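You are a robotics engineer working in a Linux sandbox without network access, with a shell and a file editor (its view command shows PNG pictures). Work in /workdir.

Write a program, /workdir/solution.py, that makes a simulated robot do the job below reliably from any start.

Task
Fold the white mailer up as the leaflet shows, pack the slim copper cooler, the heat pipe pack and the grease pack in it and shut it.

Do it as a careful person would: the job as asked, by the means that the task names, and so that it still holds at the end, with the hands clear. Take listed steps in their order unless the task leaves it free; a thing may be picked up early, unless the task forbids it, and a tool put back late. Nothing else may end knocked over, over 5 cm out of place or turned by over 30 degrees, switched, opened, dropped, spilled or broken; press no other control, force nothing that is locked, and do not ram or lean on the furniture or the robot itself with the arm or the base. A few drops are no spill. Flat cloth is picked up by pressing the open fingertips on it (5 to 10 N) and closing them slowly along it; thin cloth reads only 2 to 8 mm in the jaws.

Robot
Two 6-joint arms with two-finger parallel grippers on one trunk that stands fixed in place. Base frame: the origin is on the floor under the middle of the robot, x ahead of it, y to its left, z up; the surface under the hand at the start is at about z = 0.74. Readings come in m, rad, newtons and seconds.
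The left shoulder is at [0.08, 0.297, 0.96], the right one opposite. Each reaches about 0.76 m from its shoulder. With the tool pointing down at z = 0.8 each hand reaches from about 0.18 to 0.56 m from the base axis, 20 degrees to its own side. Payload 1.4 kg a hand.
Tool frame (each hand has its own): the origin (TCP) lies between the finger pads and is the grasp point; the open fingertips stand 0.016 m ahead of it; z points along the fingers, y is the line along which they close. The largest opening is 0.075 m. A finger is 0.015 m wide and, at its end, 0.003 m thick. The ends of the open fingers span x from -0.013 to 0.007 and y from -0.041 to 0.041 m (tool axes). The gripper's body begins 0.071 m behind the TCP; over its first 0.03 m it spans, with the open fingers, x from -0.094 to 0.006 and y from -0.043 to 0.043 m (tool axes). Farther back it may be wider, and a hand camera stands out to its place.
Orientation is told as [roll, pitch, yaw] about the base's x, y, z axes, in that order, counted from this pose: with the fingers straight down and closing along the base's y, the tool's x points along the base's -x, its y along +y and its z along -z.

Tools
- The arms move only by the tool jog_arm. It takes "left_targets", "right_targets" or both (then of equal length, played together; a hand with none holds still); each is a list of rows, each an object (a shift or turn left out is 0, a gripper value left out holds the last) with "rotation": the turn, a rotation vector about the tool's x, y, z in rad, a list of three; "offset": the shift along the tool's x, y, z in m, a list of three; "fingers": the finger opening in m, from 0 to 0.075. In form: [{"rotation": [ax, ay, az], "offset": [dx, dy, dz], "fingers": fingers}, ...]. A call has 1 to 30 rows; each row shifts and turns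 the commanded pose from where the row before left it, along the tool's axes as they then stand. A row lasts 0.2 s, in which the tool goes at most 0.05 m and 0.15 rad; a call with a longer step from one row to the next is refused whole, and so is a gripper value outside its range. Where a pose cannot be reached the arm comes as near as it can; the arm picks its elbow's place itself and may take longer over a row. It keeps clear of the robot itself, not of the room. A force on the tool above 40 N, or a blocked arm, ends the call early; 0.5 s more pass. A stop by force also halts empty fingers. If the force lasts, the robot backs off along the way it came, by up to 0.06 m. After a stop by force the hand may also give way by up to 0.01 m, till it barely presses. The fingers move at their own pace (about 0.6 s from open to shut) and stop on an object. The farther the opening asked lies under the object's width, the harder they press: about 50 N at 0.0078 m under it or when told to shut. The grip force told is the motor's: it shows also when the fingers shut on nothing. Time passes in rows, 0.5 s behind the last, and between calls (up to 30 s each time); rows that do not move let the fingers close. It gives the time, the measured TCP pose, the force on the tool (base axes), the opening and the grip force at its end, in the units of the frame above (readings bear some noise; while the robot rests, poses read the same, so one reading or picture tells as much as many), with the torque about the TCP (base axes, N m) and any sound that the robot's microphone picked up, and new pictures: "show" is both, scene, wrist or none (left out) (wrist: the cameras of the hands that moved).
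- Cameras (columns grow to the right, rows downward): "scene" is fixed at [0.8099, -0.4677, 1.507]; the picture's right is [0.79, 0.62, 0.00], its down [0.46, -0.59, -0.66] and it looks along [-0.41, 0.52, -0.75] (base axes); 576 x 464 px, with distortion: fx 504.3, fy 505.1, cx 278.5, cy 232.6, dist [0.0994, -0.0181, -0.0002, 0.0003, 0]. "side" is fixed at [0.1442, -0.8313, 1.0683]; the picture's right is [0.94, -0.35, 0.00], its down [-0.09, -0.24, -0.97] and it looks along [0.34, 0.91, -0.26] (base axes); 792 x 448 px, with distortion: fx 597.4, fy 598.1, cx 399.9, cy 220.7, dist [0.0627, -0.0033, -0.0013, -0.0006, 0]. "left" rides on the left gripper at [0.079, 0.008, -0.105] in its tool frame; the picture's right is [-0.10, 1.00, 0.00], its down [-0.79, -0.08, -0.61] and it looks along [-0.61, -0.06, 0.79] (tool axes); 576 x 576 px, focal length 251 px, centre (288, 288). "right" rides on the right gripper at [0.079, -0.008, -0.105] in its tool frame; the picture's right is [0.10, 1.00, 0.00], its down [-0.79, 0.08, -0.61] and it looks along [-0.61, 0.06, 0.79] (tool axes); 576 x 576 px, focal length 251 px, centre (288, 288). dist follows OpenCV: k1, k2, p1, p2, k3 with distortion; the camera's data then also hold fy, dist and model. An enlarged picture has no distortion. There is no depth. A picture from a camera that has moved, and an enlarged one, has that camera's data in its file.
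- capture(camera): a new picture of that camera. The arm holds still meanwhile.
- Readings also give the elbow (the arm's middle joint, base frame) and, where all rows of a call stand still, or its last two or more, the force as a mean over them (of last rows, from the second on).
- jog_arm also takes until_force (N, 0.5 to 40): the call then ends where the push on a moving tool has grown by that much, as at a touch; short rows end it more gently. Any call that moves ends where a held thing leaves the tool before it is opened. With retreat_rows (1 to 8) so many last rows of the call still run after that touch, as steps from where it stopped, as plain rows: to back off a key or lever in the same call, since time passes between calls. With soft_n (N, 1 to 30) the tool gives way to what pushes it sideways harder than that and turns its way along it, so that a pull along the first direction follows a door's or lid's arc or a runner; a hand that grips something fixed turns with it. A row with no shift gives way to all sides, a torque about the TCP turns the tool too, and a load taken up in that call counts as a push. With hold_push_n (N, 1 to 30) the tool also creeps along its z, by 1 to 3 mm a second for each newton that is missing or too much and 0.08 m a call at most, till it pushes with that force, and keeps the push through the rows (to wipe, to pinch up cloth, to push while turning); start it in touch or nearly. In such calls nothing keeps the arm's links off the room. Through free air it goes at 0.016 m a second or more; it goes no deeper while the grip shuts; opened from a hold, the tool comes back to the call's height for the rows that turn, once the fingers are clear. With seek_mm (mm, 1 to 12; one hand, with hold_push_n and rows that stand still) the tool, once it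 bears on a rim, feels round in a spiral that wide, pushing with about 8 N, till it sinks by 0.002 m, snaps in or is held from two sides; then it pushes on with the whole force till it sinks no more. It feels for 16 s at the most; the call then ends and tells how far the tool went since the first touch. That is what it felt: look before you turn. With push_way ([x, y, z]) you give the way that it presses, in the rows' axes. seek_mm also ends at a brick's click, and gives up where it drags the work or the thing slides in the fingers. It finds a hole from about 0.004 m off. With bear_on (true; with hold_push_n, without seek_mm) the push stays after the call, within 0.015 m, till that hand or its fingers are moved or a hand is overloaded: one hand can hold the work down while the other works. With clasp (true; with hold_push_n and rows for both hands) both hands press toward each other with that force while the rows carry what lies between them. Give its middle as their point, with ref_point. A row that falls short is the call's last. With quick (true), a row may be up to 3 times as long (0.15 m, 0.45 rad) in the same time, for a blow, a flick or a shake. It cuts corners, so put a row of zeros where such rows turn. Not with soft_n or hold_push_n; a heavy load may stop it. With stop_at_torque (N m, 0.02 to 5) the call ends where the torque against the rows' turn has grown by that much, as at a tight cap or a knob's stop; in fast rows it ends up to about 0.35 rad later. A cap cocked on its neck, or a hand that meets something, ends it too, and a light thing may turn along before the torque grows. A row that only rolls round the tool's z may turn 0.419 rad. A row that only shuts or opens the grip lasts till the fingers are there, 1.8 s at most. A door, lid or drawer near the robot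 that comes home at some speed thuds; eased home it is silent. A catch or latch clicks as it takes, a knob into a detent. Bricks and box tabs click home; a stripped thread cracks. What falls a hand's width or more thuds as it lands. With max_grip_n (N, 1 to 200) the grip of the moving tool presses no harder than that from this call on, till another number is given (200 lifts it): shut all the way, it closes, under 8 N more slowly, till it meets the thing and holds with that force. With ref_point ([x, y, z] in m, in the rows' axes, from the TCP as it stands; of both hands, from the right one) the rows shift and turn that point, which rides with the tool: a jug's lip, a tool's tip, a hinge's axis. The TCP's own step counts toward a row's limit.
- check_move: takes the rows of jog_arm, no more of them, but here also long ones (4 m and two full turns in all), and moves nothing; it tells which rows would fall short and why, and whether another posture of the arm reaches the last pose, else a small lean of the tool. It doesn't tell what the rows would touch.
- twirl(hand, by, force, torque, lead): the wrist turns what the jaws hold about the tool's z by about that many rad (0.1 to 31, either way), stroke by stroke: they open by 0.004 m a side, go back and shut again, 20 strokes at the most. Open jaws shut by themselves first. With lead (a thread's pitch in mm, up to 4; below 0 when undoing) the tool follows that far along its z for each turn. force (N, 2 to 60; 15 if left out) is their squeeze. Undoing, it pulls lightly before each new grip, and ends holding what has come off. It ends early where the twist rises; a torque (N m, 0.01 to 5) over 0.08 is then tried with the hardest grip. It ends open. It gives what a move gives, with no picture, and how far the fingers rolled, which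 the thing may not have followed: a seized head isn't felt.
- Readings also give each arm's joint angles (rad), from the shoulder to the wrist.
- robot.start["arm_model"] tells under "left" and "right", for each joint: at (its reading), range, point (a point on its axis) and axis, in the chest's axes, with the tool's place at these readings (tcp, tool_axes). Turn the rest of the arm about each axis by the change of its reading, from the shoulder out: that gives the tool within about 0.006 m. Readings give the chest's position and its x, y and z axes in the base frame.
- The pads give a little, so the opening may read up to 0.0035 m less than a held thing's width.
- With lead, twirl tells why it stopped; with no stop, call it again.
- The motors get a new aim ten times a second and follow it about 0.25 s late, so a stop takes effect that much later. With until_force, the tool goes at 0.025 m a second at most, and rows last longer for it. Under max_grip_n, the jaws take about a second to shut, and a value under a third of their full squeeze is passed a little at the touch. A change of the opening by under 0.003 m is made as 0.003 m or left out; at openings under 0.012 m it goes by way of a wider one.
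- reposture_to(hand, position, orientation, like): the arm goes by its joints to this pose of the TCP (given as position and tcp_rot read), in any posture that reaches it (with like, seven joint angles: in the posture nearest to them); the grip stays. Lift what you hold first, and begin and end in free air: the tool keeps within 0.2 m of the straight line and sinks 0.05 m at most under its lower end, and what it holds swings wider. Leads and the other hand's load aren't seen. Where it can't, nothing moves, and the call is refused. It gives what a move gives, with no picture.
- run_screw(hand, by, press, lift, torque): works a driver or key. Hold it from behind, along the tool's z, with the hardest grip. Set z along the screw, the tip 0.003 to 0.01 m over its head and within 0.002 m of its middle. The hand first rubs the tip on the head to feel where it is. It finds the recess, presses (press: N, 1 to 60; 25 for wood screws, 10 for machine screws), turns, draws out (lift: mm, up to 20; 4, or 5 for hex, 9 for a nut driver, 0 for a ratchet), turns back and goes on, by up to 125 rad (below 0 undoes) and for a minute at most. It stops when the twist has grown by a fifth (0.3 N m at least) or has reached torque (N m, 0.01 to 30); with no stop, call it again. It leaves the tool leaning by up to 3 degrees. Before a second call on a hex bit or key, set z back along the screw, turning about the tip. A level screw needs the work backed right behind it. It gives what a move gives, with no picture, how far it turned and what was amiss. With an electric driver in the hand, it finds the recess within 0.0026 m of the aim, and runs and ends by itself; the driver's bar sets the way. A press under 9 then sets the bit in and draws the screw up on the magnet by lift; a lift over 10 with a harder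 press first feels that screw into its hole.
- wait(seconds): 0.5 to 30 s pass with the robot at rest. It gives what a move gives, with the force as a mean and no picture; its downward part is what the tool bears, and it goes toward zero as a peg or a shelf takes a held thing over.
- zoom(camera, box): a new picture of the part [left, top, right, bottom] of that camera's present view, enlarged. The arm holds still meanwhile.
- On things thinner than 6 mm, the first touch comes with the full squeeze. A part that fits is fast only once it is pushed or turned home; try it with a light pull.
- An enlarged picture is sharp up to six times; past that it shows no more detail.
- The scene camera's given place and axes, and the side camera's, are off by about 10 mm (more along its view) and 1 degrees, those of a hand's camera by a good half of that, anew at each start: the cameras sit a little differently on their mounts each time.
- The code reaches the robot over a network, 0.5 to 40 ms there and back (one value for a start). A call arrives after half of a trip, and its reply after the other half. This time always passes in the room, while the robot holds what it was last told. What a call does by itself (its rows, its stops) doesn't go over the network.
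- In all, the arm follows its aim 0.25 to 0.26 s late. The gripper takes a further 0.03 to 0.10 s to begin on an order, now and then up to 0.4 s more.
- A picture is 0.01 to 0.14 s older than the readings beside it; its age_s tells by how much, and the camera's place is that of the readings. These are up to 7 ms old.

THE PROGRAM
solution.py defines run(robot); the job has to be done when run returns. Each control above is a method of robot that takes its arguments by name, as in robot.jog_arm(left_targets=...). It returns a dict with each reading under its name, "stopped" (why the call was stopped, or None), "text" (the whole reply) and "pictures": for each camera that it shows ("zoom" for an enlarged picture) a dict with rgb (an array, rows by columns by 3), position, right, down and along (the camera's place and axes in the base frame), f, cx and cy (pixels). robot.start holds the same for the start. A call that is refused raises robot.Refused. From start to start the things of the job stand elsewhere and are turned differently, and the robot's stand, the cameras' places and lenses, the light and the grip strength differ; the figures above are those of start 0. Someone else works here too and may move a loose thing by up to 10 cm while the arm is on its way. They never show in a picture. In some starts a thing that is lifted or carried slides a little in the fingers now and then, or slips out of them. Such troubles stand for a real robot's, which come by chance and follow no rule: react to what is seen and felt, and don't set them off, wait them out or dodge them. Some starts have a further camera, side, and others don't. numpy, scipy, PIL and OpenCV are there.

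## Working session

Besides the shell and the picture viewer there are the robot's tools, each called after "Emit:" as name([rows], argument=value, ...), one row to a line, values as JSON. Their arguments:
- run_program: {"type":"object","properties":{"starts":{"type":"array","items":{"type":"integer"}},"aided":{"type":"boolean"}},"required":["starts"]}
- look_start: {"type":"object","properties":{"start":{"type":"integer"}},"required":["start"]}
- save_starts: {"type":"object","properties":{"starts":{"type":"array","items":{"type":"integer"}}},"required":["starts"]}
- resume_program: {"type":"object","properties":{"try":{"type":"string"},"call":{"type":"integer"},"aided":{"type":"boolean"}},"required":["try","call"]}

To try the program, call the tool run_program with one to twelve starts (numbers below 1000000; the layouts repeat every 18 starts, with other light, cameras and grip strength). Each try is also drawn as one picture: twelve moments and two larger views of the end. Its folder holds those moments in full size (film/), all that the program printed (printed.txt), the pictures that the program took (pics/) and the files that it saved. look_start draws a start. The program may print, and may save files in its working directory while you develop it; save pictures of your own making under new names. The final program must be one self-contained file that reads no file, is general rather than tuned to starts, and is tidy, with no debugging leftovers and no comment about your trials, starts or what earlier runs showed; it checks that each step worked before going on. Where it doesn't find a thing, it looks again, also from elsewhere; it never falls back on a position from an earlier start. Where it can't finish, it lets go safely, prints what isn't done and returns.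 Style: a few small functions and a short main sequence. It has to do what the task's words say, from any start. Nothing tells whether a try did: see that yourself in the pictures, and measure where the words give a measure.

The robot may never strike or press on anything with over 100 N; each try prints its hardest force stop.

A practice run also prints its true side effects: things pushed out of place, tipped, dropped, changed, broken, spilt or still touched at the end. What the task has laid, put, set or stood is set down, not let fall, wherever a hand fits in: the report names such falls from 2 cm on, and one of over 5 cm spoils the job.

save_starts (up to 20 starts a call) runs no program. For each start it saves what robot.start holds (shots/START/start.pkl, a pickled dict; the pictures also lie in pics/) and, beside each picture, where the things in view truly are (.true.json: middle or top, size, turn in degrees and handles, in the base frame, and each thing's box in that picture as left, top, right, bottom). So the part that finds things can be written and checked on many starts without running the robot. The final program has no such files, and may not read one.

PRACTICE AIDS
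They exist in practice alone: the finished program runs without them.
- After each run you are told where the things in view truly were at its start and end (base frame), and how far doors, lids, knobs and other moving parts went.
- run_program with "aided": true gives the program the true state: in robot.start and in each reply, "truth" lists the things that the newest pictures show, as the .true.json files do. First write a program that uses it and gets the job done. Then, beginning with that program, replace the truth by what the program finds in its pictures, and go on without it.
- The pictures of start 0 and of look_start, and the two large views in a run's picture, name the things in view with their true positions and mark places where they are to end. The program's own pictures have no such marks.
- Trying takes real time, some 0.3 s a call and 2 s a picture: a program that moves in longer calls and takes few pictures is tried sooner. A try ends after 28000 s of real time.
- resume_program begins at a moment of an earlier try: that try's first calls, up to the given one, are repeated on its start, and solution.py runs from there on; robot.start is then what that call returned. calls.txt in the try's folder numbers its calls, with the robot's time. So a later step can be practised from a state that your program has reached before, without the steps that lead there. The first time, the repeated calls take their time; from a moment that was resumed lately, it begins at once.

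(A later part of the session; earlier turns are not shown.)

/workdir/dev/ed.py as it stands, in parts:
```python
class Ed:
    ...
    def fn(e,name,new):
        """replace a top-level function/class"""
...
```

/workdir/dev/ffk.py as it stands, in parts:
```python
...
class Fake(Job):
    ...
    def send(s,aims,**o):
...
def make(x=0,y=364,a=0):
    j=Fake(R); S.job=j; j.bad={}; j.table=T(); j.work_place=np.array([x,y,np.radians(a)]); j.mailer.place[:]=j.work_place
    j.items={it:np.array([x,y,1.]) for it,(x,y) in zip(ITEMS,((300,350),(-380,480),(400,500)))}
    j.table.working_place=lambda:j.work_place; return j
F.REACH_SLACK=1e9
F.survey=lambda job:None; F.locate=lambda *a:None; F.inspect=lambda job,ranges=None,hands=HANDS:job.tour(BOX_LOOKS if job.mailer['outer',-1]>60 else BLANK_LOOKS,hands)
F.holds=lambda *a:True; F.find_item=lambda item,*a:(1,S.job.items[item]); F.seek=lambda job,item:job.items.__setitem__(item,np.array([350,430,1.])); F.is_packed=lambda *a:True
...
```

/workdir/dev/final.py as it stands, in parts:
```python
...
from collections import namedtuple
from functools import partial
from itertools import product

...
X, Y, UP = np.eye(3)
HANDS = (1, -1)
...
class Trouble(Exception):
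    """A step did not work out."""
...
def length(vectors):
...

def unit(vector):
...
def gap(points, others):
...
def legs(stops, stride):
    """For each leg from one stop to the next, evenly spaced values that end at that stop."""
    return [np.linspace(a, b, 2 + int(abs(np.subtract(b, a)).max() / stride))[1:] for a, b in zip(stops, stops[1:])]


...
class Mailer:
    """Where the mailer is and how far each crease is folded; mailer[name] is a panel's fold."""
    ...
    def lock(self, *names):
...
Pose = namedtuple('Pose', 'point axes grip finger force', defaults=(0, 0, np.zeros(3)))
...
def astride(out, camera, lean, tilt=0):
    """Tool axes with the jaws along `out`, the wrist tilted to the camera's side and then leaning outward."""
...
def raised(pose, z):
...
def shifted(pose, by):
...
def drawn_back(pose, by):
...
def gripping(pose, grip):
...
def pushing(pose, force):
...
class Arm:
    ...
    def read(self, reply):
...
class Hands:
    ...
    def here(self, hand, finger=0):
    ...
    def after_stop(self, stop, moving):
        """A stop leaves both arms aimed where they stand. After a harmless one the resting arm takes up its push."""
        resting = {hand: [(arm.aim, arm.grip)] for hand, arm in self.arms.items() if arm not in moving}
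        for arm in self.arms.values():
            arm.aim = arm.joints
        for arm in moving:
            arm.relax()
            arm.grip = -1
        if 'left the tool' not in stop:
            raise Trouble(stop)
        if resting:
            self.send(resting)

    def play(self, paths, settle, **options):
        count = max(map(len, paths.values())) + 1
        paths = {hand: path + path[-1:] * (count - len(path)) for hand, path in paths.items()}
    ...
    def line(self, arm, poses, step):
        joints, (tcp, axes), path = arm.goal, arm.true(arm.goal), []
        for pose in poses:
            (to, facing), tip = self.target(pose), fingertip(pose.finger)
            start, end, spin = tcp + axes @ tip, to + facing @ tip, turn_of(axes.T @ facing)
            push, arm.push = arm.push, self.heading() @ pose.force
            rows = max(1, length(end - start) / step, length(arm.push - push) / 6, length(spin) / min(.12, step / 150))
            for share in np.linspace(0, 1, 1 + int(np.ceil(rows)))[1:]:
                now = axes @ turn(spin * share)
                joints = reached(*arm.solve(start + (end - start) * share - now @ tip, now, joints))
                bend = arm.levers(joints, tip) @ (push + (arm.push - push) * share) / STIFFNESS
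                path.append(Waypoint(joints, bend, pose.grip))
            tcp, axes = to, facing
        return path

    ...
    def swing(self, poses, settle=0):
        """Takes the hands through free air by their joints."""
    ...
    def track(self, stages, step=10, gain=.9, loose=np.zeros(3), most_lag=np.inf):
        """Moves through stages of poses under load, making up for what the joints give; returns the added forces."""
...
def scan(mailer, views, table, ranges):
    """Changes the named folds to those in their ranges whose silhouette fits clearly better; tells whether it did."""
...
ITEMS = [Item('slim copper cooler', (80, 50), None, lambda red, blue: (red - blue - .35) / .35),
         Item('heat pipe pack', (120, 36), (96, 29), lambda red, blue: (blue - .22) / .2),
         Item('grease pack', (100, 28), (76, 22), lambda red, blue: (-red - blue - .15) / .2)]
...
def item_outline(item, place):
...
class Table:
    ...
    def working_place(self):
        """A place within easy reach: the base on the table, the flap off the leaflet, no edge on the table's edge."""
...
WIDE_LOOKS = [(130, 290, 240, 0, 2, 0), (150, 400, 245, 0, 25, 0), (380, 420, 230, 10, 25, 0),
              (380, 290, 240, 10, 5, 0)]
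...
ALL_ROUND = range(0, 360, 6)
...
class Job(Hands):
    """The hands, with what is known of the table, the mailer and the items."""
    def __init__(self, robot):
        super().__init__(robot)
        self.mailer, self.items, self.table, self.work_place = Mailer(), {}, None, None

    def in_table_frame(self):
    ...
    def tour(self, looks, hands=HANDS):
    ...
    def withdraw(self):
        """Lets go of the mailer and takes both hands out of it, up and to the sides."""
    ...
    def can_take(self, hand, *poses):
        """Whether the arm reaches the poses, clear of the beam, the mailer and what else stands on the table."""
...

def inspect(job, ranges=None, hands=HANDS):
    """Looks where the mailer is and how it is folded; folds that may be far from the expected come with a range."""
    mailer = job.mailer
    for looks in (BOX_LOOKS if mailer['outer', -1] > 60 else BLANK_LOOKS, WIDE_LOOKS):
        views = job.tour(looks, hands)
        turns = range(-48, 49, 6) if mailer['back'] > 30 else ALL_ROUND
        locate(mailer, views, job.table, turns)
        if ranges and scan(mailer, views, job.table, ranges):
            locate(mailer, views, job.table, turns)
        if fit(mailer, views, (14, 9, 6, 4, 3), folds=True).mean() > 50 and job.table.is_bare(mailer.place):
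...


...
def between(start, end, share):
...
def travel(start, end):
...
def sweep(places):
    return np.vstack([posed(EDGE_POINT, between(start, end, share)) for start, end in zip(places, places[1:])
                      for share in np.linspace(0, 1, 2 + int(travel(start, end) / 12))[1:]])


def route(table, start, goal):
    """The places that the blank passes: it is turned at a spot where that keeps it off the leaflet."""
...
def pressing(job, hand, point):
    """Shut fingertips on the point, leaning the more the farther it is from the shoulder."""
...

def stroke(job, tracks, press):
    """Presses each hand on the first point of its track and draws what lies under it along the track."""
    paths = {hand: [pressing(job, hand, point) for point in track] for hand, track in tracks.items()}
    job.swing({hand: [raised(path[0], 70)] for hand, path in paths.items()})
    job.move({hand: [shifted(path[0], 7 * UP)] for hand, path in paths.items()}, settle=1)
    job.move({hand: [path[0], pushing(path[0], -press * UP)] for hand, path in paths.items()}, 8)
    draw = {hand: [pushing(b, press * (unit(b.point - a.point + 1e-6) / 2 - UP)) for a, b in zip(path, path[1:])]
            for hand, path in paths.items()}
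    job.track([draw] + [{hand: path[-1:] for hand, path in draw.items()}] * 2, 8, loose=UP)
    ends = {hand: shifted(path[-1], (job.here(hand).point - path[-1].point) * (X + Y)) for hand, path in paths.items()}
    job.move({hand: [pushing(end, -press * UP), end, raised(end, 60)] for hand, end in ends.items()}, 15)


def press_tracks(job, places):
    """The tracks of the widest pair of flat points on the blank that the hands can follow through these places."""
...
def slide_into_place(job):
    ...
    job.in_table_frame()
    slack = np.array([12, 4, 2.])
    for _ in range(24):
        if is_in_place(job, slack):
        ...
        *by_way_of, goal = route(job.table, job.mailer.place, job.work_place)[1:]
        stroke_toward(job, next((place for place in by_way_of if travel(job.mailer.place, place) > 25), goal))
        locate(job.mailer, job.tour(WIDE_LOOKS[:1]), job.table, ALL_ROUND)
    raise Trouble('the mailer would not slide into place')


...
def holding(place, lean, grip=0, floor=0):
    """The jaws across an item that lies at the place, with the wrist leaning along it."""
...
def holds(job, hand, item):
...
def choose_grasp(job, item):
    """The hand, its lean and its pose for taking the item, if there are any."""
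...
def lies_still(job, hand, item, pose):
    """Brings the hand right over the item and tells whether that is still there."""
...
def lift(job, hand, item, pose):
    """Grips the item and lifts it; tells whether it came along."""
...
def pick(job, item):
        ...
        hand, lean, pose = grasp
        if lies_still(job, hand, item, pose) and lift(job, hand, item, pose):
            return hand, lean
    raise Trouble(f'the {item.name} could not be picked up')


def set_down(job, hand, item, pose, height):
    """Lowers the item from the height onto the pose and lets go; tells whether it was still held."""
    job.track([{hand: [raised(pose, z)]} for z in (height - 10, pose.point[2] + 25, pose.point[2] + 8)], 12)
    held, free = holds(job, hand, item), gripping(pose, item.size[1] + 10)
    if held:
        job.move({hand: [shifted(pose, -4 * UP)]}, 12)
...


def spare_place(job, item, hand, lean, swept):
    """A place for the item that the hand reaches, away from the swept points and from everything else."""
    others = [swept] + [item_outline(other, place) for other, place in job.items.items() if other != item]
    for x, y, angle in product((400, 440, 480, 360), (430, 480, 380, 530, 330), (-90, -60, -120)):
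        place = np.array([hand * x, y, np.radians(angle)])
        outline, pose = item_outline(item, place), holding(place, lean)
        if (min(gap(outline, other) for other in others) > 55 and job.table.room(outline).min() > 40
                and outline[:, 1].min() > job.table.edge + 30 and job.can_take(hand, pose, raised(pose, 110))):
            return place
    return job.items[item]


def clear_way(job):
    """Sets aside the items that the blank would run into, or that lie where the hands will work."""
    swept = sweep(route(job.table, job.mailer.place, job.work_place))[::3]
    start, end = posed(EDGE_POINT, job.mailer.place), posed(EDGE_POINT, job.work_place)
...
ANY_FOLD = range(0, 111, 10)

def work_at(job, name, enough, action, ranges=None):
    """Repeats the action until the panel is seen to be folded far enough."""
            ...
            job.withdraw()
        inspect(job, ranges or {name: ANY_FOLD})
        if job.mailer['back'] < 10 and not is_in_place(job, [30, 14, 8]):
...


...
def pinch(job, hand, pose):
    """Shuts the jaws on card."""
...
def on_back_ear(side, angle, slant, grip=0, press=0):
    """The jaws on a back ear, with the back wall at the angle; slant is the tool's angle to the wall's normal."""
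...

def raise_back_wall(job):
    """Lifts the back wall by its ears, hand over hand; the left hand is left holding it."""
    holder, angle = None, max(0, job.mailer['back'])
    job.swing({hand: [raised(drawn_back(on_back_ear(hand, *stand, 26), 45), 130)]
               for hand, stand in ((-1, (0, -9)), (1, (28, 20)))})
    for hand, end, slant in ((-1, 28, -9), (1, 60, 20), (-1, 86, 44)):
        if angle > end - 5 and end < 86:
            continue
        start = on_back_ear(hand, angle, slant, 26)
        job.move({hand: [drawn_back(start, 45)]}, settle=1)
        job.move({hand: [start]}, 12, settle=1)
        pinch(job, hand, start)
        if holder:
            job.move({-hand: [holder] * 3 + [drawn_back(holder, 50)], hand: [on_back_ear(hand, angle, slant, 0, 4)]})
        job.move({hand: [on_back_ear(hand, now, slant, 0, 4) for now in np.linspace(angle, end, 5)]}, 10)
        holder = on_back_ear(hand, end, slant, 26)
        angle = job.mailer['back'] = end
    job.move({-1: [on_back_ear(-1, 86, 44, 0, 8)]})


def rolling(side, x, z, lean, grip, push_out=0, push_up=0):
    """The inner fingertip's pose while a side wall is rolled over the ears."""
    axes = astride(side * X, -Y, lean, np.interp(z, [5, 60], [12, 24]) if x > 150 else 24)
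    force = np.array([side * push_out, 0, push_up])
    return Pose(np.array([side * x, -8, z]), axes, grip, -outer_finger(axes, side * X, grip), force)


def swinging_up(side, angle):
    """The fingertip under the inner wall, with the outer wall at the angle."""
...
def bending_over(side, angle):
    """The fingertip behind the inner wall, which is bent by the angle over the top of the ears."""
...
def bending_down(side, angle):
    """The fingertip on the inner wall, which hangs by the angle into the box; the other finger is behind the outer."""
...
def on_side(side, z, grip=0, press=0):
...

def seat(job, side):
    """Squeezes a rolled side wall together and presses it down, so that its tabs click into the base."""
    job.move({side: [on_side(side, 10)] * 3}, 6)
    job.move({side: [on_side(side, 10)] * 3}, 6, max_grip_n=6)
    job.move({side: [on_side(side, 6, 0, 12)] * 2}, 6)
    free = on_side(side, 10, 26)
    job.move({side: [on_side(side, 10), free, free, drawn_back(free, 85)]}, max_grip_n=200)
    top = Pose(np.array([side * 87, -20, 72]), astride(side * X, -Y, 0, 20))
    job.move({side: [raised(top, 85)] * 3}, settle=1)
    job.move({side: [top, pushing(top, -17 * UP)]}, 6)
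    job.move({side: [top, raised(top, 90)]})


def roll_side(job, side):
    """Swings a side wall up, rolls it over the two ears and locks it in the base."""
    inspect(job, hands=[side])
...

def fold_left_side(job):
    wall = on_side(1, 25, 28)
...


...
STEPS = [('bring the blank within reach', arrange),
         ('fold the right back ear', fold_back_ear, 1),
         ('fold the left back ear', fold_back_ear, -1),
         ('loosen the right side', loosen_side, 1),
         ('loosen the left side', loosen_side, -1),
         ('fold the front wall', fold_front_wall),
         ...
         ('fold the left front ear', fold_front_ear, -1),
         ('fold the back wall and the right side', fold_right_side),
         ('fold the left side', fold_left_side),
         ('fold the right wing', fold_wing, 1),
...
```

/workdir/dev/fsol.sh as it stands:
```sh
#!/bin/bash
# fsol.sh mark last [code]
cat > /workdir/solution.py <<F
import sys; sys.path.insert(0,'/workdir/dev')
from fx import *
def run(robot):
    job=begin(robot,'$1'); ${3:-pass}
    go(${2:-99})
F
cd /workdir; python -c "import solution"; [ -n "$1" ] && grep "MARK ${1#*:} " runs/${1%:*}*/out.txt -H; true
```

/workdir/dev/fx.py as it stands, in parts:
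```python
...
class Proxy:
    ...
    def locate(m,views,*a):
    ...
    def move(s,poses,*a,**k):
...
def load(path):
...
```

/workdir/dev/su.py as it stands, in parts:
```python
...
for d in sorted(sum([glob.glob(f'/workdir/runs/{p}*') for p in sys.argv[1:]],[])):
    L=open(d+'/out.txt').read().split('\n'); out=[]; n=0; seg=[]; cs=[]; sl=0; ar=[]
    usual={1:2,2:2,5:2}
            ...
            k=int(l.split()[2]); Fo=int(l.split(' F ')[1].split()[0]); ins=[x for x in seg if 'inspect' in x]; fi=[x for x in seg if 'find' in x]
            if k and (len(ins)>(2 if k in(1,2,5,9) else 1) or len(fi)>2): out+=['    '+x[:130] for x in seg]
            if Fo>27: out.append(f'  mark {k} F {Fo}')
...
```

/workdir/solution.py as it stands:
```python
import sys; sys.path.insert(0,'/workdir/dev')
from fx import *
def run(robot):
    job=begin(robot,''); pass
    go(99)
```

Emit:
run_program(starts=[11,9,12,7], aided=true)

```text
start 11: the program ran to its end; ended at 810 s after 799 calls; force stops 0; side effects: parcel left back ear is still touched; parcel right side is still touched; parcel right inner is still touched; picture: runs/094_start11/film.png
truly, at the start (base frame, m): white mailer middle [0.394, 0.074, 0.741], turned 95.0 degrees; slim copper cooler middle [0.273, 0.38, 0.748], turned -28.0 degrees; white mailer inside top [0.39, 0.074, 0.743], turned 95.0 degrees; heat pipe pack middle [0.391, -0.262, 0.748], turned 59.0 degrees; grease pack middle [0.455, 0.414, 0.748], turned 38.0 degrees; white mailer right wall top middle [0.38, 0.238, 0.741], turned to 0.0 degrees (shut 90.0, open 0.0); white mailer right back ear middle [0.295, 0.181, 0.741], turned to 0.0 degrees (shut 90.0, open 0.0); white mailer left back ear middle [0.315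, -0.048, 0.741], turned to 0.0 degrees (shut 90.0, open 0.0); white mailer left lid wing middle [0.224, -0.048, 0.741], turned to 0.0 degrees (shut 90.0, open 0.0); white mailer right outer wall middle [0.383, 0.201, 0.741], turned to -0.0 degrees (shut 90.0, open 0.0); white mailer right inner wall middle [0.377, 0.275, 0.741], turned to 0.0 degrees (shut 90.0, open 0.0); white mailer back wall middle [0.303, 0.066, 0.741], turned to -0.0 degrees (shut 90.0, open 0.0); white mailer lid middle [0.215, 0.059, 0.741], turned to -0.0 degrees (shut 90.0, open 0.0); white mailer right lid wing middle [0.206, 0.166, 0.741], turned to 0.0 degrees (shut 90.0, open 0.0); white mailer left outer wall middle [0.405, -0.053, 0.741], turned to -0.0 degrees (shut 90.0, open 0.0); white mailer right front ear middle [0.473, 0.196, 0.741], turned to -0.0 degrees (shut 90.0, open 0.0)
truly, at the end (base frame, m): white mailer middle [0.338, -0.004, 0.741], turned -90.0 degrees; slim copper cooler middle [0.273, 0.38, 0.748], turned -28.0 degrees; white mailer inside top [0.342, -0.004, 0.743], turned -90.0 degrees; heat pipe pack middle [0.424, -0.402, 0.748], turned 0.0 degrees; grease pack middle [0.455, 0.414, 0.748], turned 38.0 degrees; white mailer right outer wall middle [0.338, -0.097, 0.776], turned to 90.0 degrees (shut 90.0, open 0.0); white mailer right inner wall middle [0.338, -0.091, 0.778], turned to 110.4 degrees (shut 90.0, open 0.0); white mailer left back ear middle [0.372, 0.085, 0.776], turned to 93.0 degrees (shut 90.0, open 0.0); white mailer right front ear middle [0.304, -0.094, 0.776], turned to 89.6 degrees (shut 90.0, open 0.0); white mailer right wall top middle [0.338, -0.094, 0.811], turned to 69.6 degrees (shut 90.0, open 0.0); white mailer right back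 ear middle [0.372, -0.094, 0.776], turned to 89.6 degrees (shut 90.0, open 0.0); white mailer left front ear middle [0.305, 0.087, 0.776], turned to 88.1 degrees (shut 90.0, open 0.0); white mailer left outer wall middle [0.339, 0.124, 0.742], turned to 0.2 degrees (shut 90.0, open 0.0); white mailer left wall top middle [0.339, 0.161, 0.742], turned to 0.2 degrees (shut 90.0, open 0.0); white mailer left lid wing middle [0.403, 0.103, 0.864], turned to 0.0 degrees (shut 90.0, open 0.0); white mailer back wall middle [0.397, -0.004, 0.776], turned to 86.2 degrees (shut 90.0, open 0.0)
truly, parts that move: white mailer right wall top turns from 90 (shut) to 0 (open) degrees: 0 at the start, -0.1 to 98 on the way, 69.6 at the end; white mailer right back ear turns from 90 (shut) to 0 (open) degrees: 0 at the start, 0 to 159.7 on the way, 89.6 at the end; white mailer left back ear turns from 90 (shut) to 0 (open) degrees: 0 at the start, 0 to 160 on the way, 93 at the end; white mailer left lid wing turns from 90 (shut) to 0 (open) degrees: 0 at the start, 0 to 0 on the way, 0 at the end; white mailer right outer wall turns from 90 (shut) to 0 (open) degrees: -0 at the start, -0 to 90 on the way, 90 at the end; white mailer right inner wall turns from 90 (shut) to 0 (open) degrees: 0 at the start, 0 to 110.5 on the way, 110.4 at the end; white mailer back wall turns from 90 (shut) to 0 (open) degrees: -0 at the start, -0.7 to 86.2 on the way, 86.2 at the end; white mailer lid turns from 90 (shut) to 0 (open) degrees: -0 at the start, -0 to 0.1 on the way, -0 at the end

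start 9: the program ran to its end; ended at 699 s after 704 calls; force stops 1, the hardest at 40 N; side effects: parcel is still touched; parcel left back ear is still touched; parcel right side is still touched; parcel right inner is still touched; picture: runs/094_start9/film.png
truly, at the start (base frame, m): white mailer middle [0.435, 0.132, 0.741], turned 150.0 degrees; slim copper cooler middle [0.475, 0.448, 0.748], turned -98.0 degrees; white mailer inside top [0.433, 0.128, 0.743], turned 150.0 degrees; heat pipe pack middle [0.307, -0.225, 0.748], turned 76.0 degrees; grease pack middle [0.294, 0.363, 0.748], turned 178.0 degrees; white mailer right lid wing middle [0.252, 0.031, 0.741], turned to 0.0 degrees (shut 90.0, open 0.0); white mailer lid middle [0.345, -0.023, 0.741], turned to -0.0 degrees (shut 90.0, open 0.0); white mailer tuck flap middle [0.302, -0.097, 0.741], turned to -0.0 degrees (shut 90.0, open 0.0); white mailer right back ear middle [0.291, 0.113, 0.741], turned to 0.0 degrees (shut 90.0, open 0.0); white mailer back wall middle [0.39, 0.054, 0.741], turned to -0.0 degrees (shut 90.0, open 0.0); white mailer right front ear middle [0.381, 0.267, 0.741], turned to -0.0 degrees (shut 90.0, open 0.0); white mailer right inner wall middle [0.261, 0.233, 0.741], turned to 0.0 degrees (shut 90.0, open 0.0); white mailer right wall top middle [0.293, 0.215, 0.741], turned to 0.0 degrees (shut 90.0, open 0.0); white mailer left lid wing middle [0.438, -0.077, 0.741], turned to 0.0 degrees (shut 90.0, open 0.0); white mailer right outer wall middle [0.325, 0.196, 0.741], turned to -0.0 degrees (shut 90.0, open 0.0); white mailer left back ear middle [0.49, -0.003, 0.741], turned to 0.0 degrees (shut 90.0, open 0.0)
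truly, at the end (base frame, m): white mailer middle [0.354, 0.004, 0.741], turned -88.0 degrees; slim copper cooler middle [0.475, 0.448, 0.748], turned -98.0 degrees; white mailer inside top [0.358, 0.004, 0.743], turned -88.0 degrees; heat pipe pack middle [0.423, -0.395, 0.748], turned 0.0 degrees; grease pack middle [0.294, 0.363, 0.748], turned 178.0 degrees; white mailer left back ear middle [0.384, 0.095, 0.776], turned to 91.1 degrees (shut 90.0, open 0.0); white mailer right outer wall middle [0.358, -0.089, 0.776], turned to 89.7 degrees (shut 90.0, open 0.0); white mailer right inner wall middle [0.358, -0.083, 0.777], turned to 98.9 degrees (shut 90.0, open 0.0); white mailer right front ear middle [0.325, -0.087, 0.775], turned to 89.5 degrees (shut 90.0, open 0.0); white mailer right back ear middle [0.392, -0.085, 0.776], turned to 89.5 degrees (shut 90.0, open 0.0); white mailer right wall top middle [0.358, -0.086, 0.81], turned to 81.4 degrees (shut 90.0, open 0.0); white mailer left front ear middle [0.318, 0.094, 0.775], turned to 87.3 degrees (shut 90.0, open 0.0); white mailer left outer wall middle [0.349, 0.131, 0.742], turned to 0.3 degrees (shut 90.0, open 0.0); white mailer left lid wing middle [0.416, 0.114, 0.864], turned to 0.0 degrees (shut 90.0, open 0.0); white mailer left wall top middle [0.347, 0.169, 0.742], turned to 0.2 degrees (shut 90.0, open 0.0); white mailer back wall middle [0.413, 0.006, 0.776], turned to 85.4 degrees (shut 90.0, open 0.0)
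truly, parts that move: white mailer right lid wing turns from 90 (shut) to 0 (open) degrees: 0 at the start, 0 to 0 on the way, 0 at the end; white mailer lid turns from 90 (shut) to 0 (open) degrees: -0 at the start, -0.1 to -0 on the way, -0.1 at the end; white mailer tuck flap turns from 90 (shut) to 0 (open) degrees: -0 at the start, -0 to -0 on the way, 0 at the end; white mailer right back ear turns from 90 (shut) to 0 (open) degrees: 0 at the start, 0 to 160.2 on the way, 89.5 at the end; white mailer back wall turns from 90 (shut) to 0 (open) degrees: -0 at the start, -0 to 85.4 on the way, 85.4 at the end; white mailer right front ear turns from 90 (shut) to 0 (open) degrees: -0 at the start, -66.7 to 152.4 on the way, 89.5 at the end; white mailer right inner wall turns from 90 (shut) to 0 (open) degrees: 0 at the start, 0 to 110.6 on the way, 98.9 at the end; white mailer right wall top turns from 90 (shut) to 0 (open) degrees: 0 at the start, -0.1 to 95.1 on the way, 81.4 at the end

start 12: the program ran to its end; ended at 133 s after 148 calls; force stops 0; side effects: parcel right front ear is still touched; parcel flap is still touched; picture: runs/094_start12/film.png
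truly, at the start (base frame, m): white mailer middle [0.473, -0.092, 0.741], turned 5.0 degrees; slim copper cooler middle [0.35, 0.232, 0.748], turned 120.0 degrees; white mailer inside top [0.473, -0.088, 0.743], turned 5.0 degrees; heat pipe pack middle [0.487, -0.336, 0.748], turned 19.0 degrees; grease pack middle [0.586, 0.291, 0.748], turned -166.0 degrees; white mailer left wall top middle [0.309, -0.106, 0.741], turned to -0.0 degrees (shut 90.0, open 0.0); white mailer left outer wall middle [0.346, -0.103, 0.741], turned to -0.0 degrees (shut 90.0, open 0.0); white mailer left inner wall middle [0.272, -0.109, 0.741], turned to -0.0 degrees (shut 90.0, open 0.0); white mailer left lid wing middle [0.352, 0.078, 0.741], turned to 0.0 degrees (shut 90.0, open 0.0); white mailer left front ear middle [0.366, -0.19, 0.741], turned to -0.0 degrees (shut 90.0, open 0.0); white mailer left back ear middle [0.351, -0.013, 0.741], turned to 0.0 degrees (shut 90.0, open 0.0); white mailer lid middle [0.459, 0.087, 0.741], turned to -0.0 degrees (shut 90.0, open 0.0); white mailer tuck flap middle [0.452, 0.172, 0.741], turned to -0.0 degrees (shut 90.0, open 0.0); white mailer front wall middle [0.48, -0.182, 0.741], turned to 0.0 degrees (shut 90.0, open 0.0); white mailer back wall middle [0.466, -0.002, 0.741], turned to -0.0 degrees (shut 90.0, open 0.0); white mailer right lid wing middle [0.565, 0.095, 0.741], turned to 0.0 degrees (shut 90.0, open 0.0)
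truly, at the end (base frame, m): white mailer middle [0.402, -0.041, 0.742], turned -67.0 degrees; slim copper cooler middle [0.426, 0.397, 0.748], turned 180.0 degrees; white mailer inside top [0.406, -0.039, 0.743], turned -67.0 degrees; heat pipe pack middle [0.487, -0.336, 0.748], turned 19.0 degrees; grease pack middle [0.586, 0.291, 0.748], turned -166.0 degrees; white mailer right front ear middle [0.365, -0.182, 0.741], turned to -0.0 degrees (shut 90.0, open 0.0); white mailer tuck flap middle [0.646, 0.062, 0.741], turned to 0.0 degrees (shut 90.0, open 0.0); white mailer lid middle [0.568, 0.029, 0.741], turned to -0.0 degrees (shut 90.0, open 0.0); white mailer front wall middle [0.319, -0.076, 0.742], turned to -0.0 degrees (shut 90.0, open 0.0); white mailer left lid wing middle [0.526, 0.127, 0.742], turned to 0.0 degrees (shut 90.0, open 0.0); white mailer right outer wall middle [0.452, -0.158, 0.742], turned to 0.0 degrees (shut 90.0, open 0.0); white mailer right wall top middle [0.466, -0.193, 0.742], turned to -0.0 degrees (shut 90.0, open 0.0); white mailer right lid wing middle [0.609, -0.07, 0.742], turned to 0.0 degrees (shut 90.0, open 0.0); white mailer right inner wall middle [0.48, -0.227, 0.742], turned to 0.0 degrees (shut 90.0, open 0.0); white mailer back wall middle [0.486, -0.006, 0.742], turned to 0.0 degrees (shut 90.0, open 0.0); white mailer left back ear middle [0.44, 0.1, 0.742], turned to 0.0 degrees (shut 90.0, open 0.0)
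truly, parts that move: white mailer left wall top turns from 90 (shut) to 0 (open) degrees: -0 at the start, -0 to -0 on the way, 0 at the end; white mailer left outer wall turns from 90 (shut) to 0 (open) degrees: -0 at the start, -0 to -0 on the way, 0 at the end; white mailer left inner wall turns from 90 (shut) to 0 (open) degrees: -0 at the start, -0 to -0 on the way, 0 at the end; white mailer left lid wing turns from 90 (shut) to 0 (open) degrees: 0 at the start, 0 to 0 on the way, 0 at the end; white mailer left front ear turns from 90 (shut) to 0 (open) degrees: -0 at the start, -0 to 0.1 on the way, 0.1 at the end; white mailer left back ear turns from 90 (shut) to 0 (open) degrees: 0 at the start, 0 to 0 on the way, 0 at the end; white mailer lid turns from 90 (shut) to 0 (open) degrees: -0 at the start, -0 to -0 on the way, -0 at the end; white mailer tuck flap turns from 90 (shut) to 0 (open) degrees: -0 at the start, -0 to -0 on the way, 0 at the end

start 7: the program ran to its end; ended at 81 s after 106 calls; force stops 0; side effects: parcel grease is still touched; picture: runs/094_start7/film.png
truly, at the start (base frame, m): white mailer middle [0.42, -0.009, 0.741], turned -144.0 degrees; slim copper cooler middle [0.383, 0.181, 0.748], turned 0.0 degrees; white mailer inside top [0.423, -0.012, 0.743], turned -144.0 degrees; heat pipe pack middle [0.46, -0.437, 0.748], turned -154.0 degrees; grease pack middle [0.464, 0.262, 0.748], turned -36.0 degrees; white mailer right wall top middle [0.287, -0.106, 0.741], turned to 0.0 degrees (shut 90.0, open 0.0); white mailer right outer wall middle [0.317, -0.084, 0.741], turned to -0.0 degrees (shut 90.0, open 0.0); white mailer right inner wall middle [0.257, -0.127, 0.741], turned to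 0.0 degrees (shut 90.0, open 0.0); white mailer right back ear middle [0.379, -0.149, 0.741], turned to 0.0 degrees (shut 90.0, open 0.0); white mailer front wall middle [0.367, 0.064, 0.741], turned to 0.0 degrees (shut 90.0, open 0.0); white mailer right front ear middle [0.275, -0.004, 0.741], turned to -0.0 degrees (shut 90.0, open 0.0); white mailer right lid wing middle [0.438, -0.217, 0.741], turned to 0.0 degrees (shut 90.0, open 0.0); white mailer back wall middle [0.473, -0.083, 0.741], turned to -0.0 degrees (shut 90.0, open 0.0); white mailer left front ear middle [0.461, 0.131, 0.741], turned to -0.0 degrees (shut 90.0, open 0.0); white mailer lid middle [0.525, -0.155, 0.741], turned to -0.0 degrees (shut 90.0, open 0.0); white mailer left outer wall middle [0.524, 0.066, 0.741], turned to -0.0 degrees (shut 90.0, open 0.0)
truly, at the end (base frame, m): white mailer middle [0.42, -0.009, 0.741], turned -144.0 degrees; slim copper cooler middle [0.424, 0.4, 0.748], turned 0.0 degrees; white mailer inside top [0.423, -0.012, 0.743], turned -144.0 degrees; heat pipe pack middle [0.46, -0.437, 0.748], turned -154.0 degrees; grease pack middle [0.462, 0.263, 0.819], turned -38.0 degrees; white mailer left front ear middle [0.461, 0.131, 0.741], turned to -0.0 degrees (shut 90.0, open 0.0); white mailer right lid wing middle [0.438, -0.217, 0.741], turned to 0.0 degrees (shut 90.0, open 0.0); white mailer right back ear middle [0.379, -0.149, 0.741], turned to 0.0 degrees (shut 90.0, open 0.0); white mailer left inner wall middle [0.584, 0.109, 0.741], turned to 0.0 degrees (shut 90.0, open 0.0); white mailer left wall top middle [0.554, 0.087, 0.741], turned to 0.0 degrees (shut 90.0, open 0.0); white mailer left outer wall middle [0.524, 0.066, 0.741], turned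 to -0.0 degrees (shut 90.0, open 0.0); white mailer right inner wall middle [0.257, -0.127, 0.741], turned to 0.0 degrees (shut 90.0, open 0.0); white mailer front wall middle [0.367, 0.064, 0.741], turned to 0.0 degrees (shut 90.0, open 0.0); white mailer right wall top middle [0.287, -0.106, 0.741], turned to 0.0 degrees (shut 90.0, open 0.0); white mailer right outer wall middle [0.317, -0.084, 0.741], turned to -0.0 degrees (shut 90.0, open 0.0); white mailer lid middle [0.525, -0.155, 0.741], turned to -0.0 degrees (shut 90.0, open 0.0)
truly, parts that move: white mailer right wall top turns from 90 (shut) to 0 (open) degrees: 0 at the start, 0 to 0 on the way, 0 at the end; white mailer right outer wall turns from 90 (shut) to 0 (open) degrees: -0 at the start, -0 to -0 on the way, -0 at the end; white mailer right inner wall turns from 90 (shut) to 0 (open) degrees: 0 at the start, 0 to 0 on the way, 0 at the end; white mailer right back ear turns from 90 (shut) to 0 (open) degrees: 0 at the start, 0 to 0 on the way, 0 at the end; white mailer front wall turns from 90 (shut) to 0 (open) degrees: 0 at the start, 0 to 0 on the way, 0 at the end; white mailer right front ear turns from 90 (shut) to 0 (open) degrees: -0 at the start, -0 to -0 on the way, -0 at the end; white mailer right lid wing turns from 90 (shut) to 0 (open) degrees: 0 at the start, 0 to 0 on the way, 0 at the end; white mailer back wall turns from 90 (shut) to 0 (open) degrees: -0 at the start, -0 to -0 on the way, -0 at the end
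```

```bash
cd /workdir/dev; python su.py 094
```

```text
094_start11 t 740 cmin 108 tint {}
  strokes 9 finds 7 t 322 at [ -0.7 344.5 -1.5] err [-3.7 3.5 0.5] c=114 edge 176.0
    n10 t=580 inspect at [0.6 339. -0.6] err [-3.4 3. 0.4] F=3/3 c=187
    n11 t=621 inspect at [1.3 337. -1.3] err [-3.7 4. -0.3] F=16/15 c=184
    n12 t=664 inspect at [2.7 341.1 1.1] err [-3.3 4.1 0.1] F=91/91 fe+=-32/-32 fe-=-32/-32 c=170
  TROUBLE ("right hand would fall short: row 1, 2 (row 1: the arm would meet the robot's body; short by 0.005 m ..it does with the tool turned by [<fold_right_side:1395 roll_side:1384 seat:1364>
  FAILED fold the back wall and the right side Trouble("right hand would fall short: row 1, 2 (row 1: the arm wo..', 'roll_side:1384', 'seat:1364', 'move:75', 'move:452', 'play:428', 'send:402']
    n15 t=787 inspect at [4.8 340.2 0.3] err [-2.2 3.2 0.3] B=86/84 c=108
  last n15 t=787 inspect at [4.8 340.2 0.3] err [-2.2 3.2 0.3] B=86/84 c=108
094_start12 t 740 cmin 0 tint {}
  TROUBLE ('stopped in row 2 (left hand): the arm was blocked',) <arrange:987 slide_into_place:979 stroke_toward:958 stroke:930 after_stop:420>
  FAILED bring the blank within reach Trouble('stopped in row 2 (left hand): the arm was blocked') ['arrange:987..', 'track:479', 'move:75', 'move:452', 'play:428', 'send:407', 'after_stop:420']
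    find slim c v8 s=0.86 [-233.5 355.5 31.5] err [-1.5 5.5 1.5]
    find heat p v8 s=0.72 [330. 496.5 110.] err [-6. 9.5 1.]
    find grease v8 s=0.39 [-296.5 588.5 105.5] err [-5.5 2.5 1.5]
    find slim c v1 s=0.72 [-234. 355. 30.] err [-2. 5. 0.]
094_start7 t 740 cmin 0 tint {}
  TROUBLE ('a pose is out of reach',) <arrange:987 slide_into_place:977 clear_way:1105 arc:457 reached:356>
  FAILED bring the blank within reach Trouble('a pose is out of reach') ['arrange:987', 'slide_into_place:977', 'clear_way:1105', 'swing:466', 'arc:457', 'reached:356']
    find slim c v8 s=0.89 [-180. 388. 90.] err [1. 5. 0.]
    find heat p v8 s=0.83 [436. 466. 115.5] err [-1. 6. -0.5]
    find grease v8 s=0.60 [-261.5 469.5 53.] err [0.5 5.5 -1.]
    find slim c v1 s=0.53 [-178. 389. 88.5] err [3. 6. -1.5]
    find grease v1 s=0.46 [-262. 470. 54.5] err [0. 6. 0.5]
094_start9 t 628 cmin 72 tint {}
  strokes 6 finds 7 t 253 at [ -1.4 364.2 -1.7] err [2.6 5.2 0.3] c=110 edge 176.0
  TROUBLE ('stopped in row 4 (right hand): the force on the tool passed its limit at 40 N (the readings are from after the stop)',) <fold_right_side:1395 roll_side:1384 seat:1364 after_stop:420>
  FAILED fold the back wall and the right side Trouble('stopped in row 4 (right hand): the force on the tool pas..', 'seat:1364', 'move:75', 'move:452', 'play:428', 'send:407', 'after_stop:420']
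    n14 t=675 inspect at [0.6 358.1 2.3] err [2.6 5.1 -0.7] B=85/82 c=72
  last n14 t=675 inspect at [0.6 358.1 2.3] err [2.6 5.1 -0.7] B=85/82 c=72
```

```bash
cd /workdir/dev; sed -n 1364p final.py; grep STOP ../runs/094_start9/out.txt | cut -c150-; grep -h "TROUBLE" ../runs/094_start11/out.txt | cut -c1-260; ./fsol.sh 094_start9:7 8 "S.verbose=True; S.spy=['roll_side']"
```

```text
    job.move({side: [on_side(side, 6, 0, 12)] * 2}, 6)
ow the me <fold_right_side:1395 roll_side:1384 seat:1364> [-0.2, 0.4, 2.9] [-0.4, -0.3, 2.3]
   TROUBLE ("right hand would fall short: row 1, 2 (row 1: the arm would meet the robot's body; short by 0.005 m and 0.017 rad; no clear posture reaches the last pose from here; it does with the tool turned by [ <fold_right_side:1395 roll_side:1384 seat:1364>
runs/094_start9/out.txt:--- MARK 7 call 630 t 628 F 20 cpu 66 (fold the left front ear)
```

```bash
cd /workdir/dev; python - <<'E'
from ed import Ed
with Ed() as e:
    e('''            rows = max(1, length(end - start) / step, length(arm.push - push) / 6, length(spin) / min(.12, step / 150))
''','''            rows = max(1, length(end - start) / step, length(spin) / min(.12, step / 150),
                       length(arm.push - push) / min(6, step / 2.5))
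''')
    e('''        """A stop leaves both arms aimed where they stand. After a harmless one the resting arm takes up its push."""''','''        """A stop leaves both arms aimed where they stand, so the resting one has to take up its push again."""''')
    e('''        if 'left the tool' not in stop:
            raise Trouble(stop)
        if resting:
            self.send(resting)
''','''        if resting:
            self.send(resting)
        if 'left the tool' not in stop:
            raise Trouble(stop)
''')
    e.fn('stroke','''
def stroke(job, tracks, press):
    """Presses each hand on the first point of its track and draws what lies under it along the track."""
    paths = {hand: [pressing(job, hand, point) for point in track] for hand, track in tracks.items()}
    job.swing({hand: [raised(path[0], 70)] for hand, path in paths.items()})
    job.move({hand: [shifted(path[0], 7 * UP)] for hand, path in paths.items()}, settle=1)
    with suppress(Trouble):
        job.move({hand: [path[0], pushing(path[0], -press * UP)] for hand, path in paths.items()}, 8)
        job.move({hand: [pushing(b, press * (unit(b.point - a.point + 1e-6) / 2 - UP)) for a, b in pairwise(path)]
                  for hand, path in paths.items()}, 8)
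    ends = {hand: raised(job.here(hand), path[-1].point[2]) for hand, path in paths.items()}
    job.move({hand: [pushing(end, -press * UP), end, raised(end, 60)] for hand, end in ends.items()}, 15)
''')
    e("from functools import partial\nfrom itertools import product","from contextlib import suppress\nfrom functools import partial\nfrom itertools import pairwise, product")
    e("zip(stops, stops[1:])","pairwise(stops)",0); e("zip(places, places[1:])","pairwise(places)")
    e.fn('stroke_toward','''
def stroke_toward(job, aim, lost):
    """Draws the blank toward the aim, allowing for so much lost motion; returns the motion that was lost this time."""
    start = job.mailer.place.copy()
    for reach in (150, 90, 50):
        share = min(reach, travel(start, aim) + lost) / travel(start, aim)
        tracks = press_tracks(job, [between(start, aim, part) for part in np.linspace(0, share, 6)])
        if tracks:
            stroke(job, tracks, 8)
            job.mailer.place[:] = between(start, aim, min(share, 1))
            locate(job.mailer, job.tour(WIDE_LOOKS[:1]), job.table, ALL_ROUND)
            return np.clip(share * travel(start, aim) - travel(start, job.mailer.place), 3, 18)
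    raise Trouble('the mailer is out of reach')
''')
    e("    slack = np.array([12, 4, 2.])\n","    slack, lost = np.array([12, 4, 2.]), 6\n")
    e('''        stroke_toward(job, next((place for place in by_way_of if travel(job.mailer.place, place) > 25), goal))
        locate(job.mailer, job.tour(WIDE_LOOKS[:1]), job.table, ALL_ROUND)
''','''        aim = next((place for place in by_way_of if travel(job.mailer.place, place) > 25), goal)
        lost = stroke_toward(job, aim, lost)
''')
    e.fn('spare_place','''
def spare_place(job, item, hand, lean, swept):
    """A place for the item that the hand reaches, away from the swept points and from everything else."""
    def cost(place):
        outline = item_outline(item, place)
        room = min(gap(outline, taken), job.table.room(outline).min() + 15, outline[:, 1].min() - job.table.edge + 25)
        return length((place - [hand * 400, 430, -np.pi / 2]) * [1, 1, 100]) - 20 * min(room, 55)

    taken = np.vstack([swept] + [item_outline(other, place) for other, place in job.items.items() if other != item])
    places = product(hand * np.arange(360, 530, 40), range(280, 590, 50), np.radians([-120, -90, -60]))
    for place in sorted(map(np.array, places), key=cost):
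        if job.can_take(hand, holding(place, lean), raised(holding(place, lean), 110)):
            return place
    raise Trouble(f'there is no room to set the {item.name} aside')
''')
    # inspect with several scans
    e('''def inspect(job, ranges=None, hands=HANDS):''','''def inspect(job, *doubtful, hands=HANDS):''')
    e('''        if ranges and scan(mailer, views, job.table, ranges):
''','''        if sum(scan(mailer, views, job.table, ranges) for ranges in doubtful):
''')
    e("def work_at(job, name, enough, action, ranges=None):","def work_at(job, name, enough, action, *doubtful):")
    e("inspect(job, ranges or {name: ANY_FOLD})","inspect(job, *doubtful or [{name: ANY_FOLD}])")
    e.fn('raise_back_wall','''
def raise_back_wall(job):
    """Lifts the back wall by its ears, hand over hand, and draws the box to a handy place; the left hand holds on."""
    def both(right, left):
        return {1: [on_back_ear(1, angle, 20, *right)], -1: [on_back_ear(-1, angle, 44, *left)]}

    holder, angle = None, max(0, job.mailer['back'])
    job.swing({hand: [raised(drawn_back(on_back_ear(hand, *stand, 26), 45), 130)]
               for hand, stand in ((-1, (0, -9)), (1, (28, 20)))})
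    for hand, end, slant in ((-1, 28, -9), (1, 60, 20), (-1, 86, 44)):
        if angle > end - 5 and end < 86:
            continue
        start = on_back_ear(hand, angle, slant, 26)
        job.move({hand: [drawn_back(start, 45)]}, settle=1)
        job.move({hand: [start]}, 12, settle=1)
        pinch(job, hand, start)
        if holder and end == 86:
            job.mailer.place[:] = 0, max(job.table.edge + 66, 372), 0
            job.track([both((0, 2), (0, 2))] * 2, 6, loose=UP)
            holder = on_back_ear(1, angle, 20, 26)
        if holder:
            job.move({-hand: [holder] * 3 + [drawn_back(holder, 50)], hand: [on_back_ear(hand, angle, slant, 0, 4)]})
        job.move({hand: [on_back_ear(hand, now, slant, 0, 4) for now in np.linspace(angle, end, 5)]}, 10)
        holder = on_back_ear(hand, end, slant, 26)
        angle = job.mailer['back'] = end
    job.move({-1: [on_back_ear(-1, 86, 44, 0, 8)]})
''')
    e('''    def both(right, left):
        return {1: [on_back_ear(1, angle, 20, *right)], -1: [on_back_ear(-1, angle, 44, *left)]}

''','')
    e("job.track([both((0, 2), (0, 2))] * 2, 6, loose=UP)","job.track([{1: [on_back_ear(1, angle, 20, 0, 2)], -1: [on_back_ear(-1, angle, 44, 0, 2)]}] * 2, 6, loose=UP)")
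    e.fn('let_go','''
def let_go(job, hand):
    """Opens the jaws where they are and draws them back."""
    pose = gripping(job.here(hand), 26)
    job.move({hand: [gripping(pose, 0), pose, pose, pose, drawn_back(pose, 85)]}, max_grip_n=200)
''')
    e.fn('seat','''
def seat(job, side):
    """Squeezes a rolled side wall together and presses it down, so that its tabs click into the base."""
    job.move({side: [on_side(side, 10)] * 3}, 6)
    job.move({side: [on_side(side, 10)] * 3}, 6, max_grip_n=6)
    with suppress(Trouble):
        job.move({side: [on_side(side, 6, 0, 12)] * 2}, 6)
    free = on_side(side, 10, 26)
    job.move({side: [on_side(side, 10), free, free, drawn_back(free, 85)]}, max_grip_n=200)
    top = Pose(np.array([side * 87, -20, 72]), astride(side * X, -Y, 0, 20))
    job.move({side: [raised(top, 85)] * 3}, settle=1)
    with suppress(Trouble):
        job.move({side: [top, pushing(top, -17 * UP)]}, 6)
    job.move({side: [top, raised(top, 90)]})
''')
    e.fn('roll_side','''
def roll(job, side):
    """Swings a side wall up and rolls it over the two ears."""
    start = rolling(side, 250, 3.5, 50, 0)
    job.swing({side: [raised(start, 70)]})
    job.move({side: [raised(start, 10)]}, settle=1)
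    job.move({side: [start, swinging_up(side, 0)]}, 8)
    job.move({side: [swinging_up(side, angle) for angle in np.linspace(0, 98, 16)[1:]]}, 14)
    job.mailer['outer', side], job.mailer['top', side], job.mailer['inner', side] = 90, 90, 60
    job.move({side: [bending_over(side, angle) for angle in np.linspace(8, 130, 13)[1:]]}, 10)
    job.move({side: [bending_down(side, angle) for angle in np.linspace(48, 70, 9)[1:]]}, 10)


def straddle(job, side, z, grip):
    """Brings the open jaws down over a standing side wall."""
    pose = on_side(side, z, grip)
    job.swing({side: [drawn_back(pose, 95 - z)]}, settle=1)
    job.move({side: [pose]}, 12)
''')
    e.fn('fold_right_side','''
def steady_for(job, side):
    """Has the other hand hold the box, and its back wall up, while a side wall is rolled."""
    if side == 1:
        raise_back_wall(job)
    else:
        straddle(job, 1, 25, 28)
        job.move({1: [on_side(1, 25)] * 3 + [on_side(1, 25, 0, 7)]})
    inspect(job, hands=[side])
''')
    e.fn('fold_left_side','''
def fold_side(job, side):
    def action():
        steady_for(job, side)
        job.clicks = 0
        for attempt in range(3):
            if job.mailer['outer', side] < 60:
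                roll(job, side)
            else:
                straddle(job, side, 10, 40)
            seat(job, side)
            if job.clicks >= 2 - attempt // 2:
                job.mailer.lock(*[(name, side) for name in ('outer', 'top', 'inner', 'front ear', 'back ear')])
                break
        let_go(job, -side)

    work_at(job, ('inner', side), 85, action, {'back': range(0, 91, 10)}, {('outer', side): range(0, 91, 15)})
''')
    e("fold_right_side),","fold_side, 1),"); e("fold_left_side),","fold_side, -1),")
    # putting an item back
    e('''        if lies_still(job, hand, item, pose) and lift(job, hand, item, pose):
            return hand, lean
''','''        if lies_still(job, hand, item, pose) and lift(job, hand, item, pose):
            job.load = hand, item, gripping(pose, 0)
            return hand, lean
''')
    e('''    held, free = holds(job, hand, item), gripping(pose, item.size[1] + 10)
''','''    held, free, job.load = holds(job, hand, item), gripping(pose, item.size[1] + 10), None
''')
    e("self.mailer, self.items, self.table, self.work_place = Mailer(), {}, None, None","self.mailer, self.items = Mailer(), {}\n        self.table = self.work_place = self.load = None")
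    e.fn('run','''
def give_up(job):
    """Puts back an item that is still held, and takes the hands away."""
    with suppress(Trouble, job.robot.Refused):
        if job.load:
            hand, item, pose = job.load
            job.in_table_frame()
            job.move({hand: [raised(job.here(hand), 125)]})
            job.swing({hand: [raised(pose, 110)]})
            set_down(job, hand, item, pose, 110)
    with suppress(Trouble, job.robot.Refused):
        job.withdraw()


def run(robot):
    job = Job(robot)
    for number, (_, step, *arguments) in enumerate(STEPS):
        try:
            step(job, *arguments)
        except (Trouble, robot.Refused) as trouble:
            print(f'Gave up: {trouble}. Not done: {", ".join(name for name, *_ in STEPS[number:])}.')
            give_up(job)
            return
''')
s=open('ffk.py').read().replace("F.inspect=lambda job,ranges=None,hands=HANDS","F.inspect=lambda job,*a,hands=HANDS").replace("j.table.working_place=","j.table.edge=max(200,y-76); j.table.working_place="); open('ffk.py','w').write(s)
s=open('su.py').read().replace("(2 if k in(1,2,5,9) else 1)","(2 if k in(1,2,5,8,9) else 1)").replace("n=0; seg=[]","T=0; seg=[]"); open('su.py','w').write(s)
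E
cat > t4.py <<'E'
from fx import *
m,views,table,T,_=load('../runs/094_start7/n01_survey.pkl'); j=Job.__new__(Job); j.arms={1:views[0].arm,-1:views[1].arm}; j.frame=np.zeros(3); j.mailer=m; j.table=table; j.work_place=table.working_place()
j.items={ITEMS[0]:np.array([-400,430,-1.57]),ITEMS[1]:np.array([436,466,2.]),ITEMS[2]:np.array([-262,470,.95])}
sw=sweep(route(table,m.place,j.work_place))[::3]; h,lean,_=choose_grasp(j,ITEMS[2]); t=time.time(); print(j.work_place,h,lean,spare_place(j,ITEMS[2],h,lean,sw)*[1,1,57.3],time.time()-t)
E
python t4.py; python ffk.py 0,340,0 0,400,0;  ./fsol.sh 094_start11:7 9 "S.job.load=None; S.verbose=True; S.spy=['raise_back']"
```

```text
[  0. 362.   0.] -1 20 [-400.  580.  -90.] 0.9177119731903076
0,340,0 770 {'raction:1481': 2, 'raction:1483': 2, 'laction:1481': 2, 'laction:1483': 2}
0,400,0 768 {}
runs/094_start11/out.txt:--- MARK 7 call 726 t 740 F 19 cpu 73 (fold the left front ear)
```

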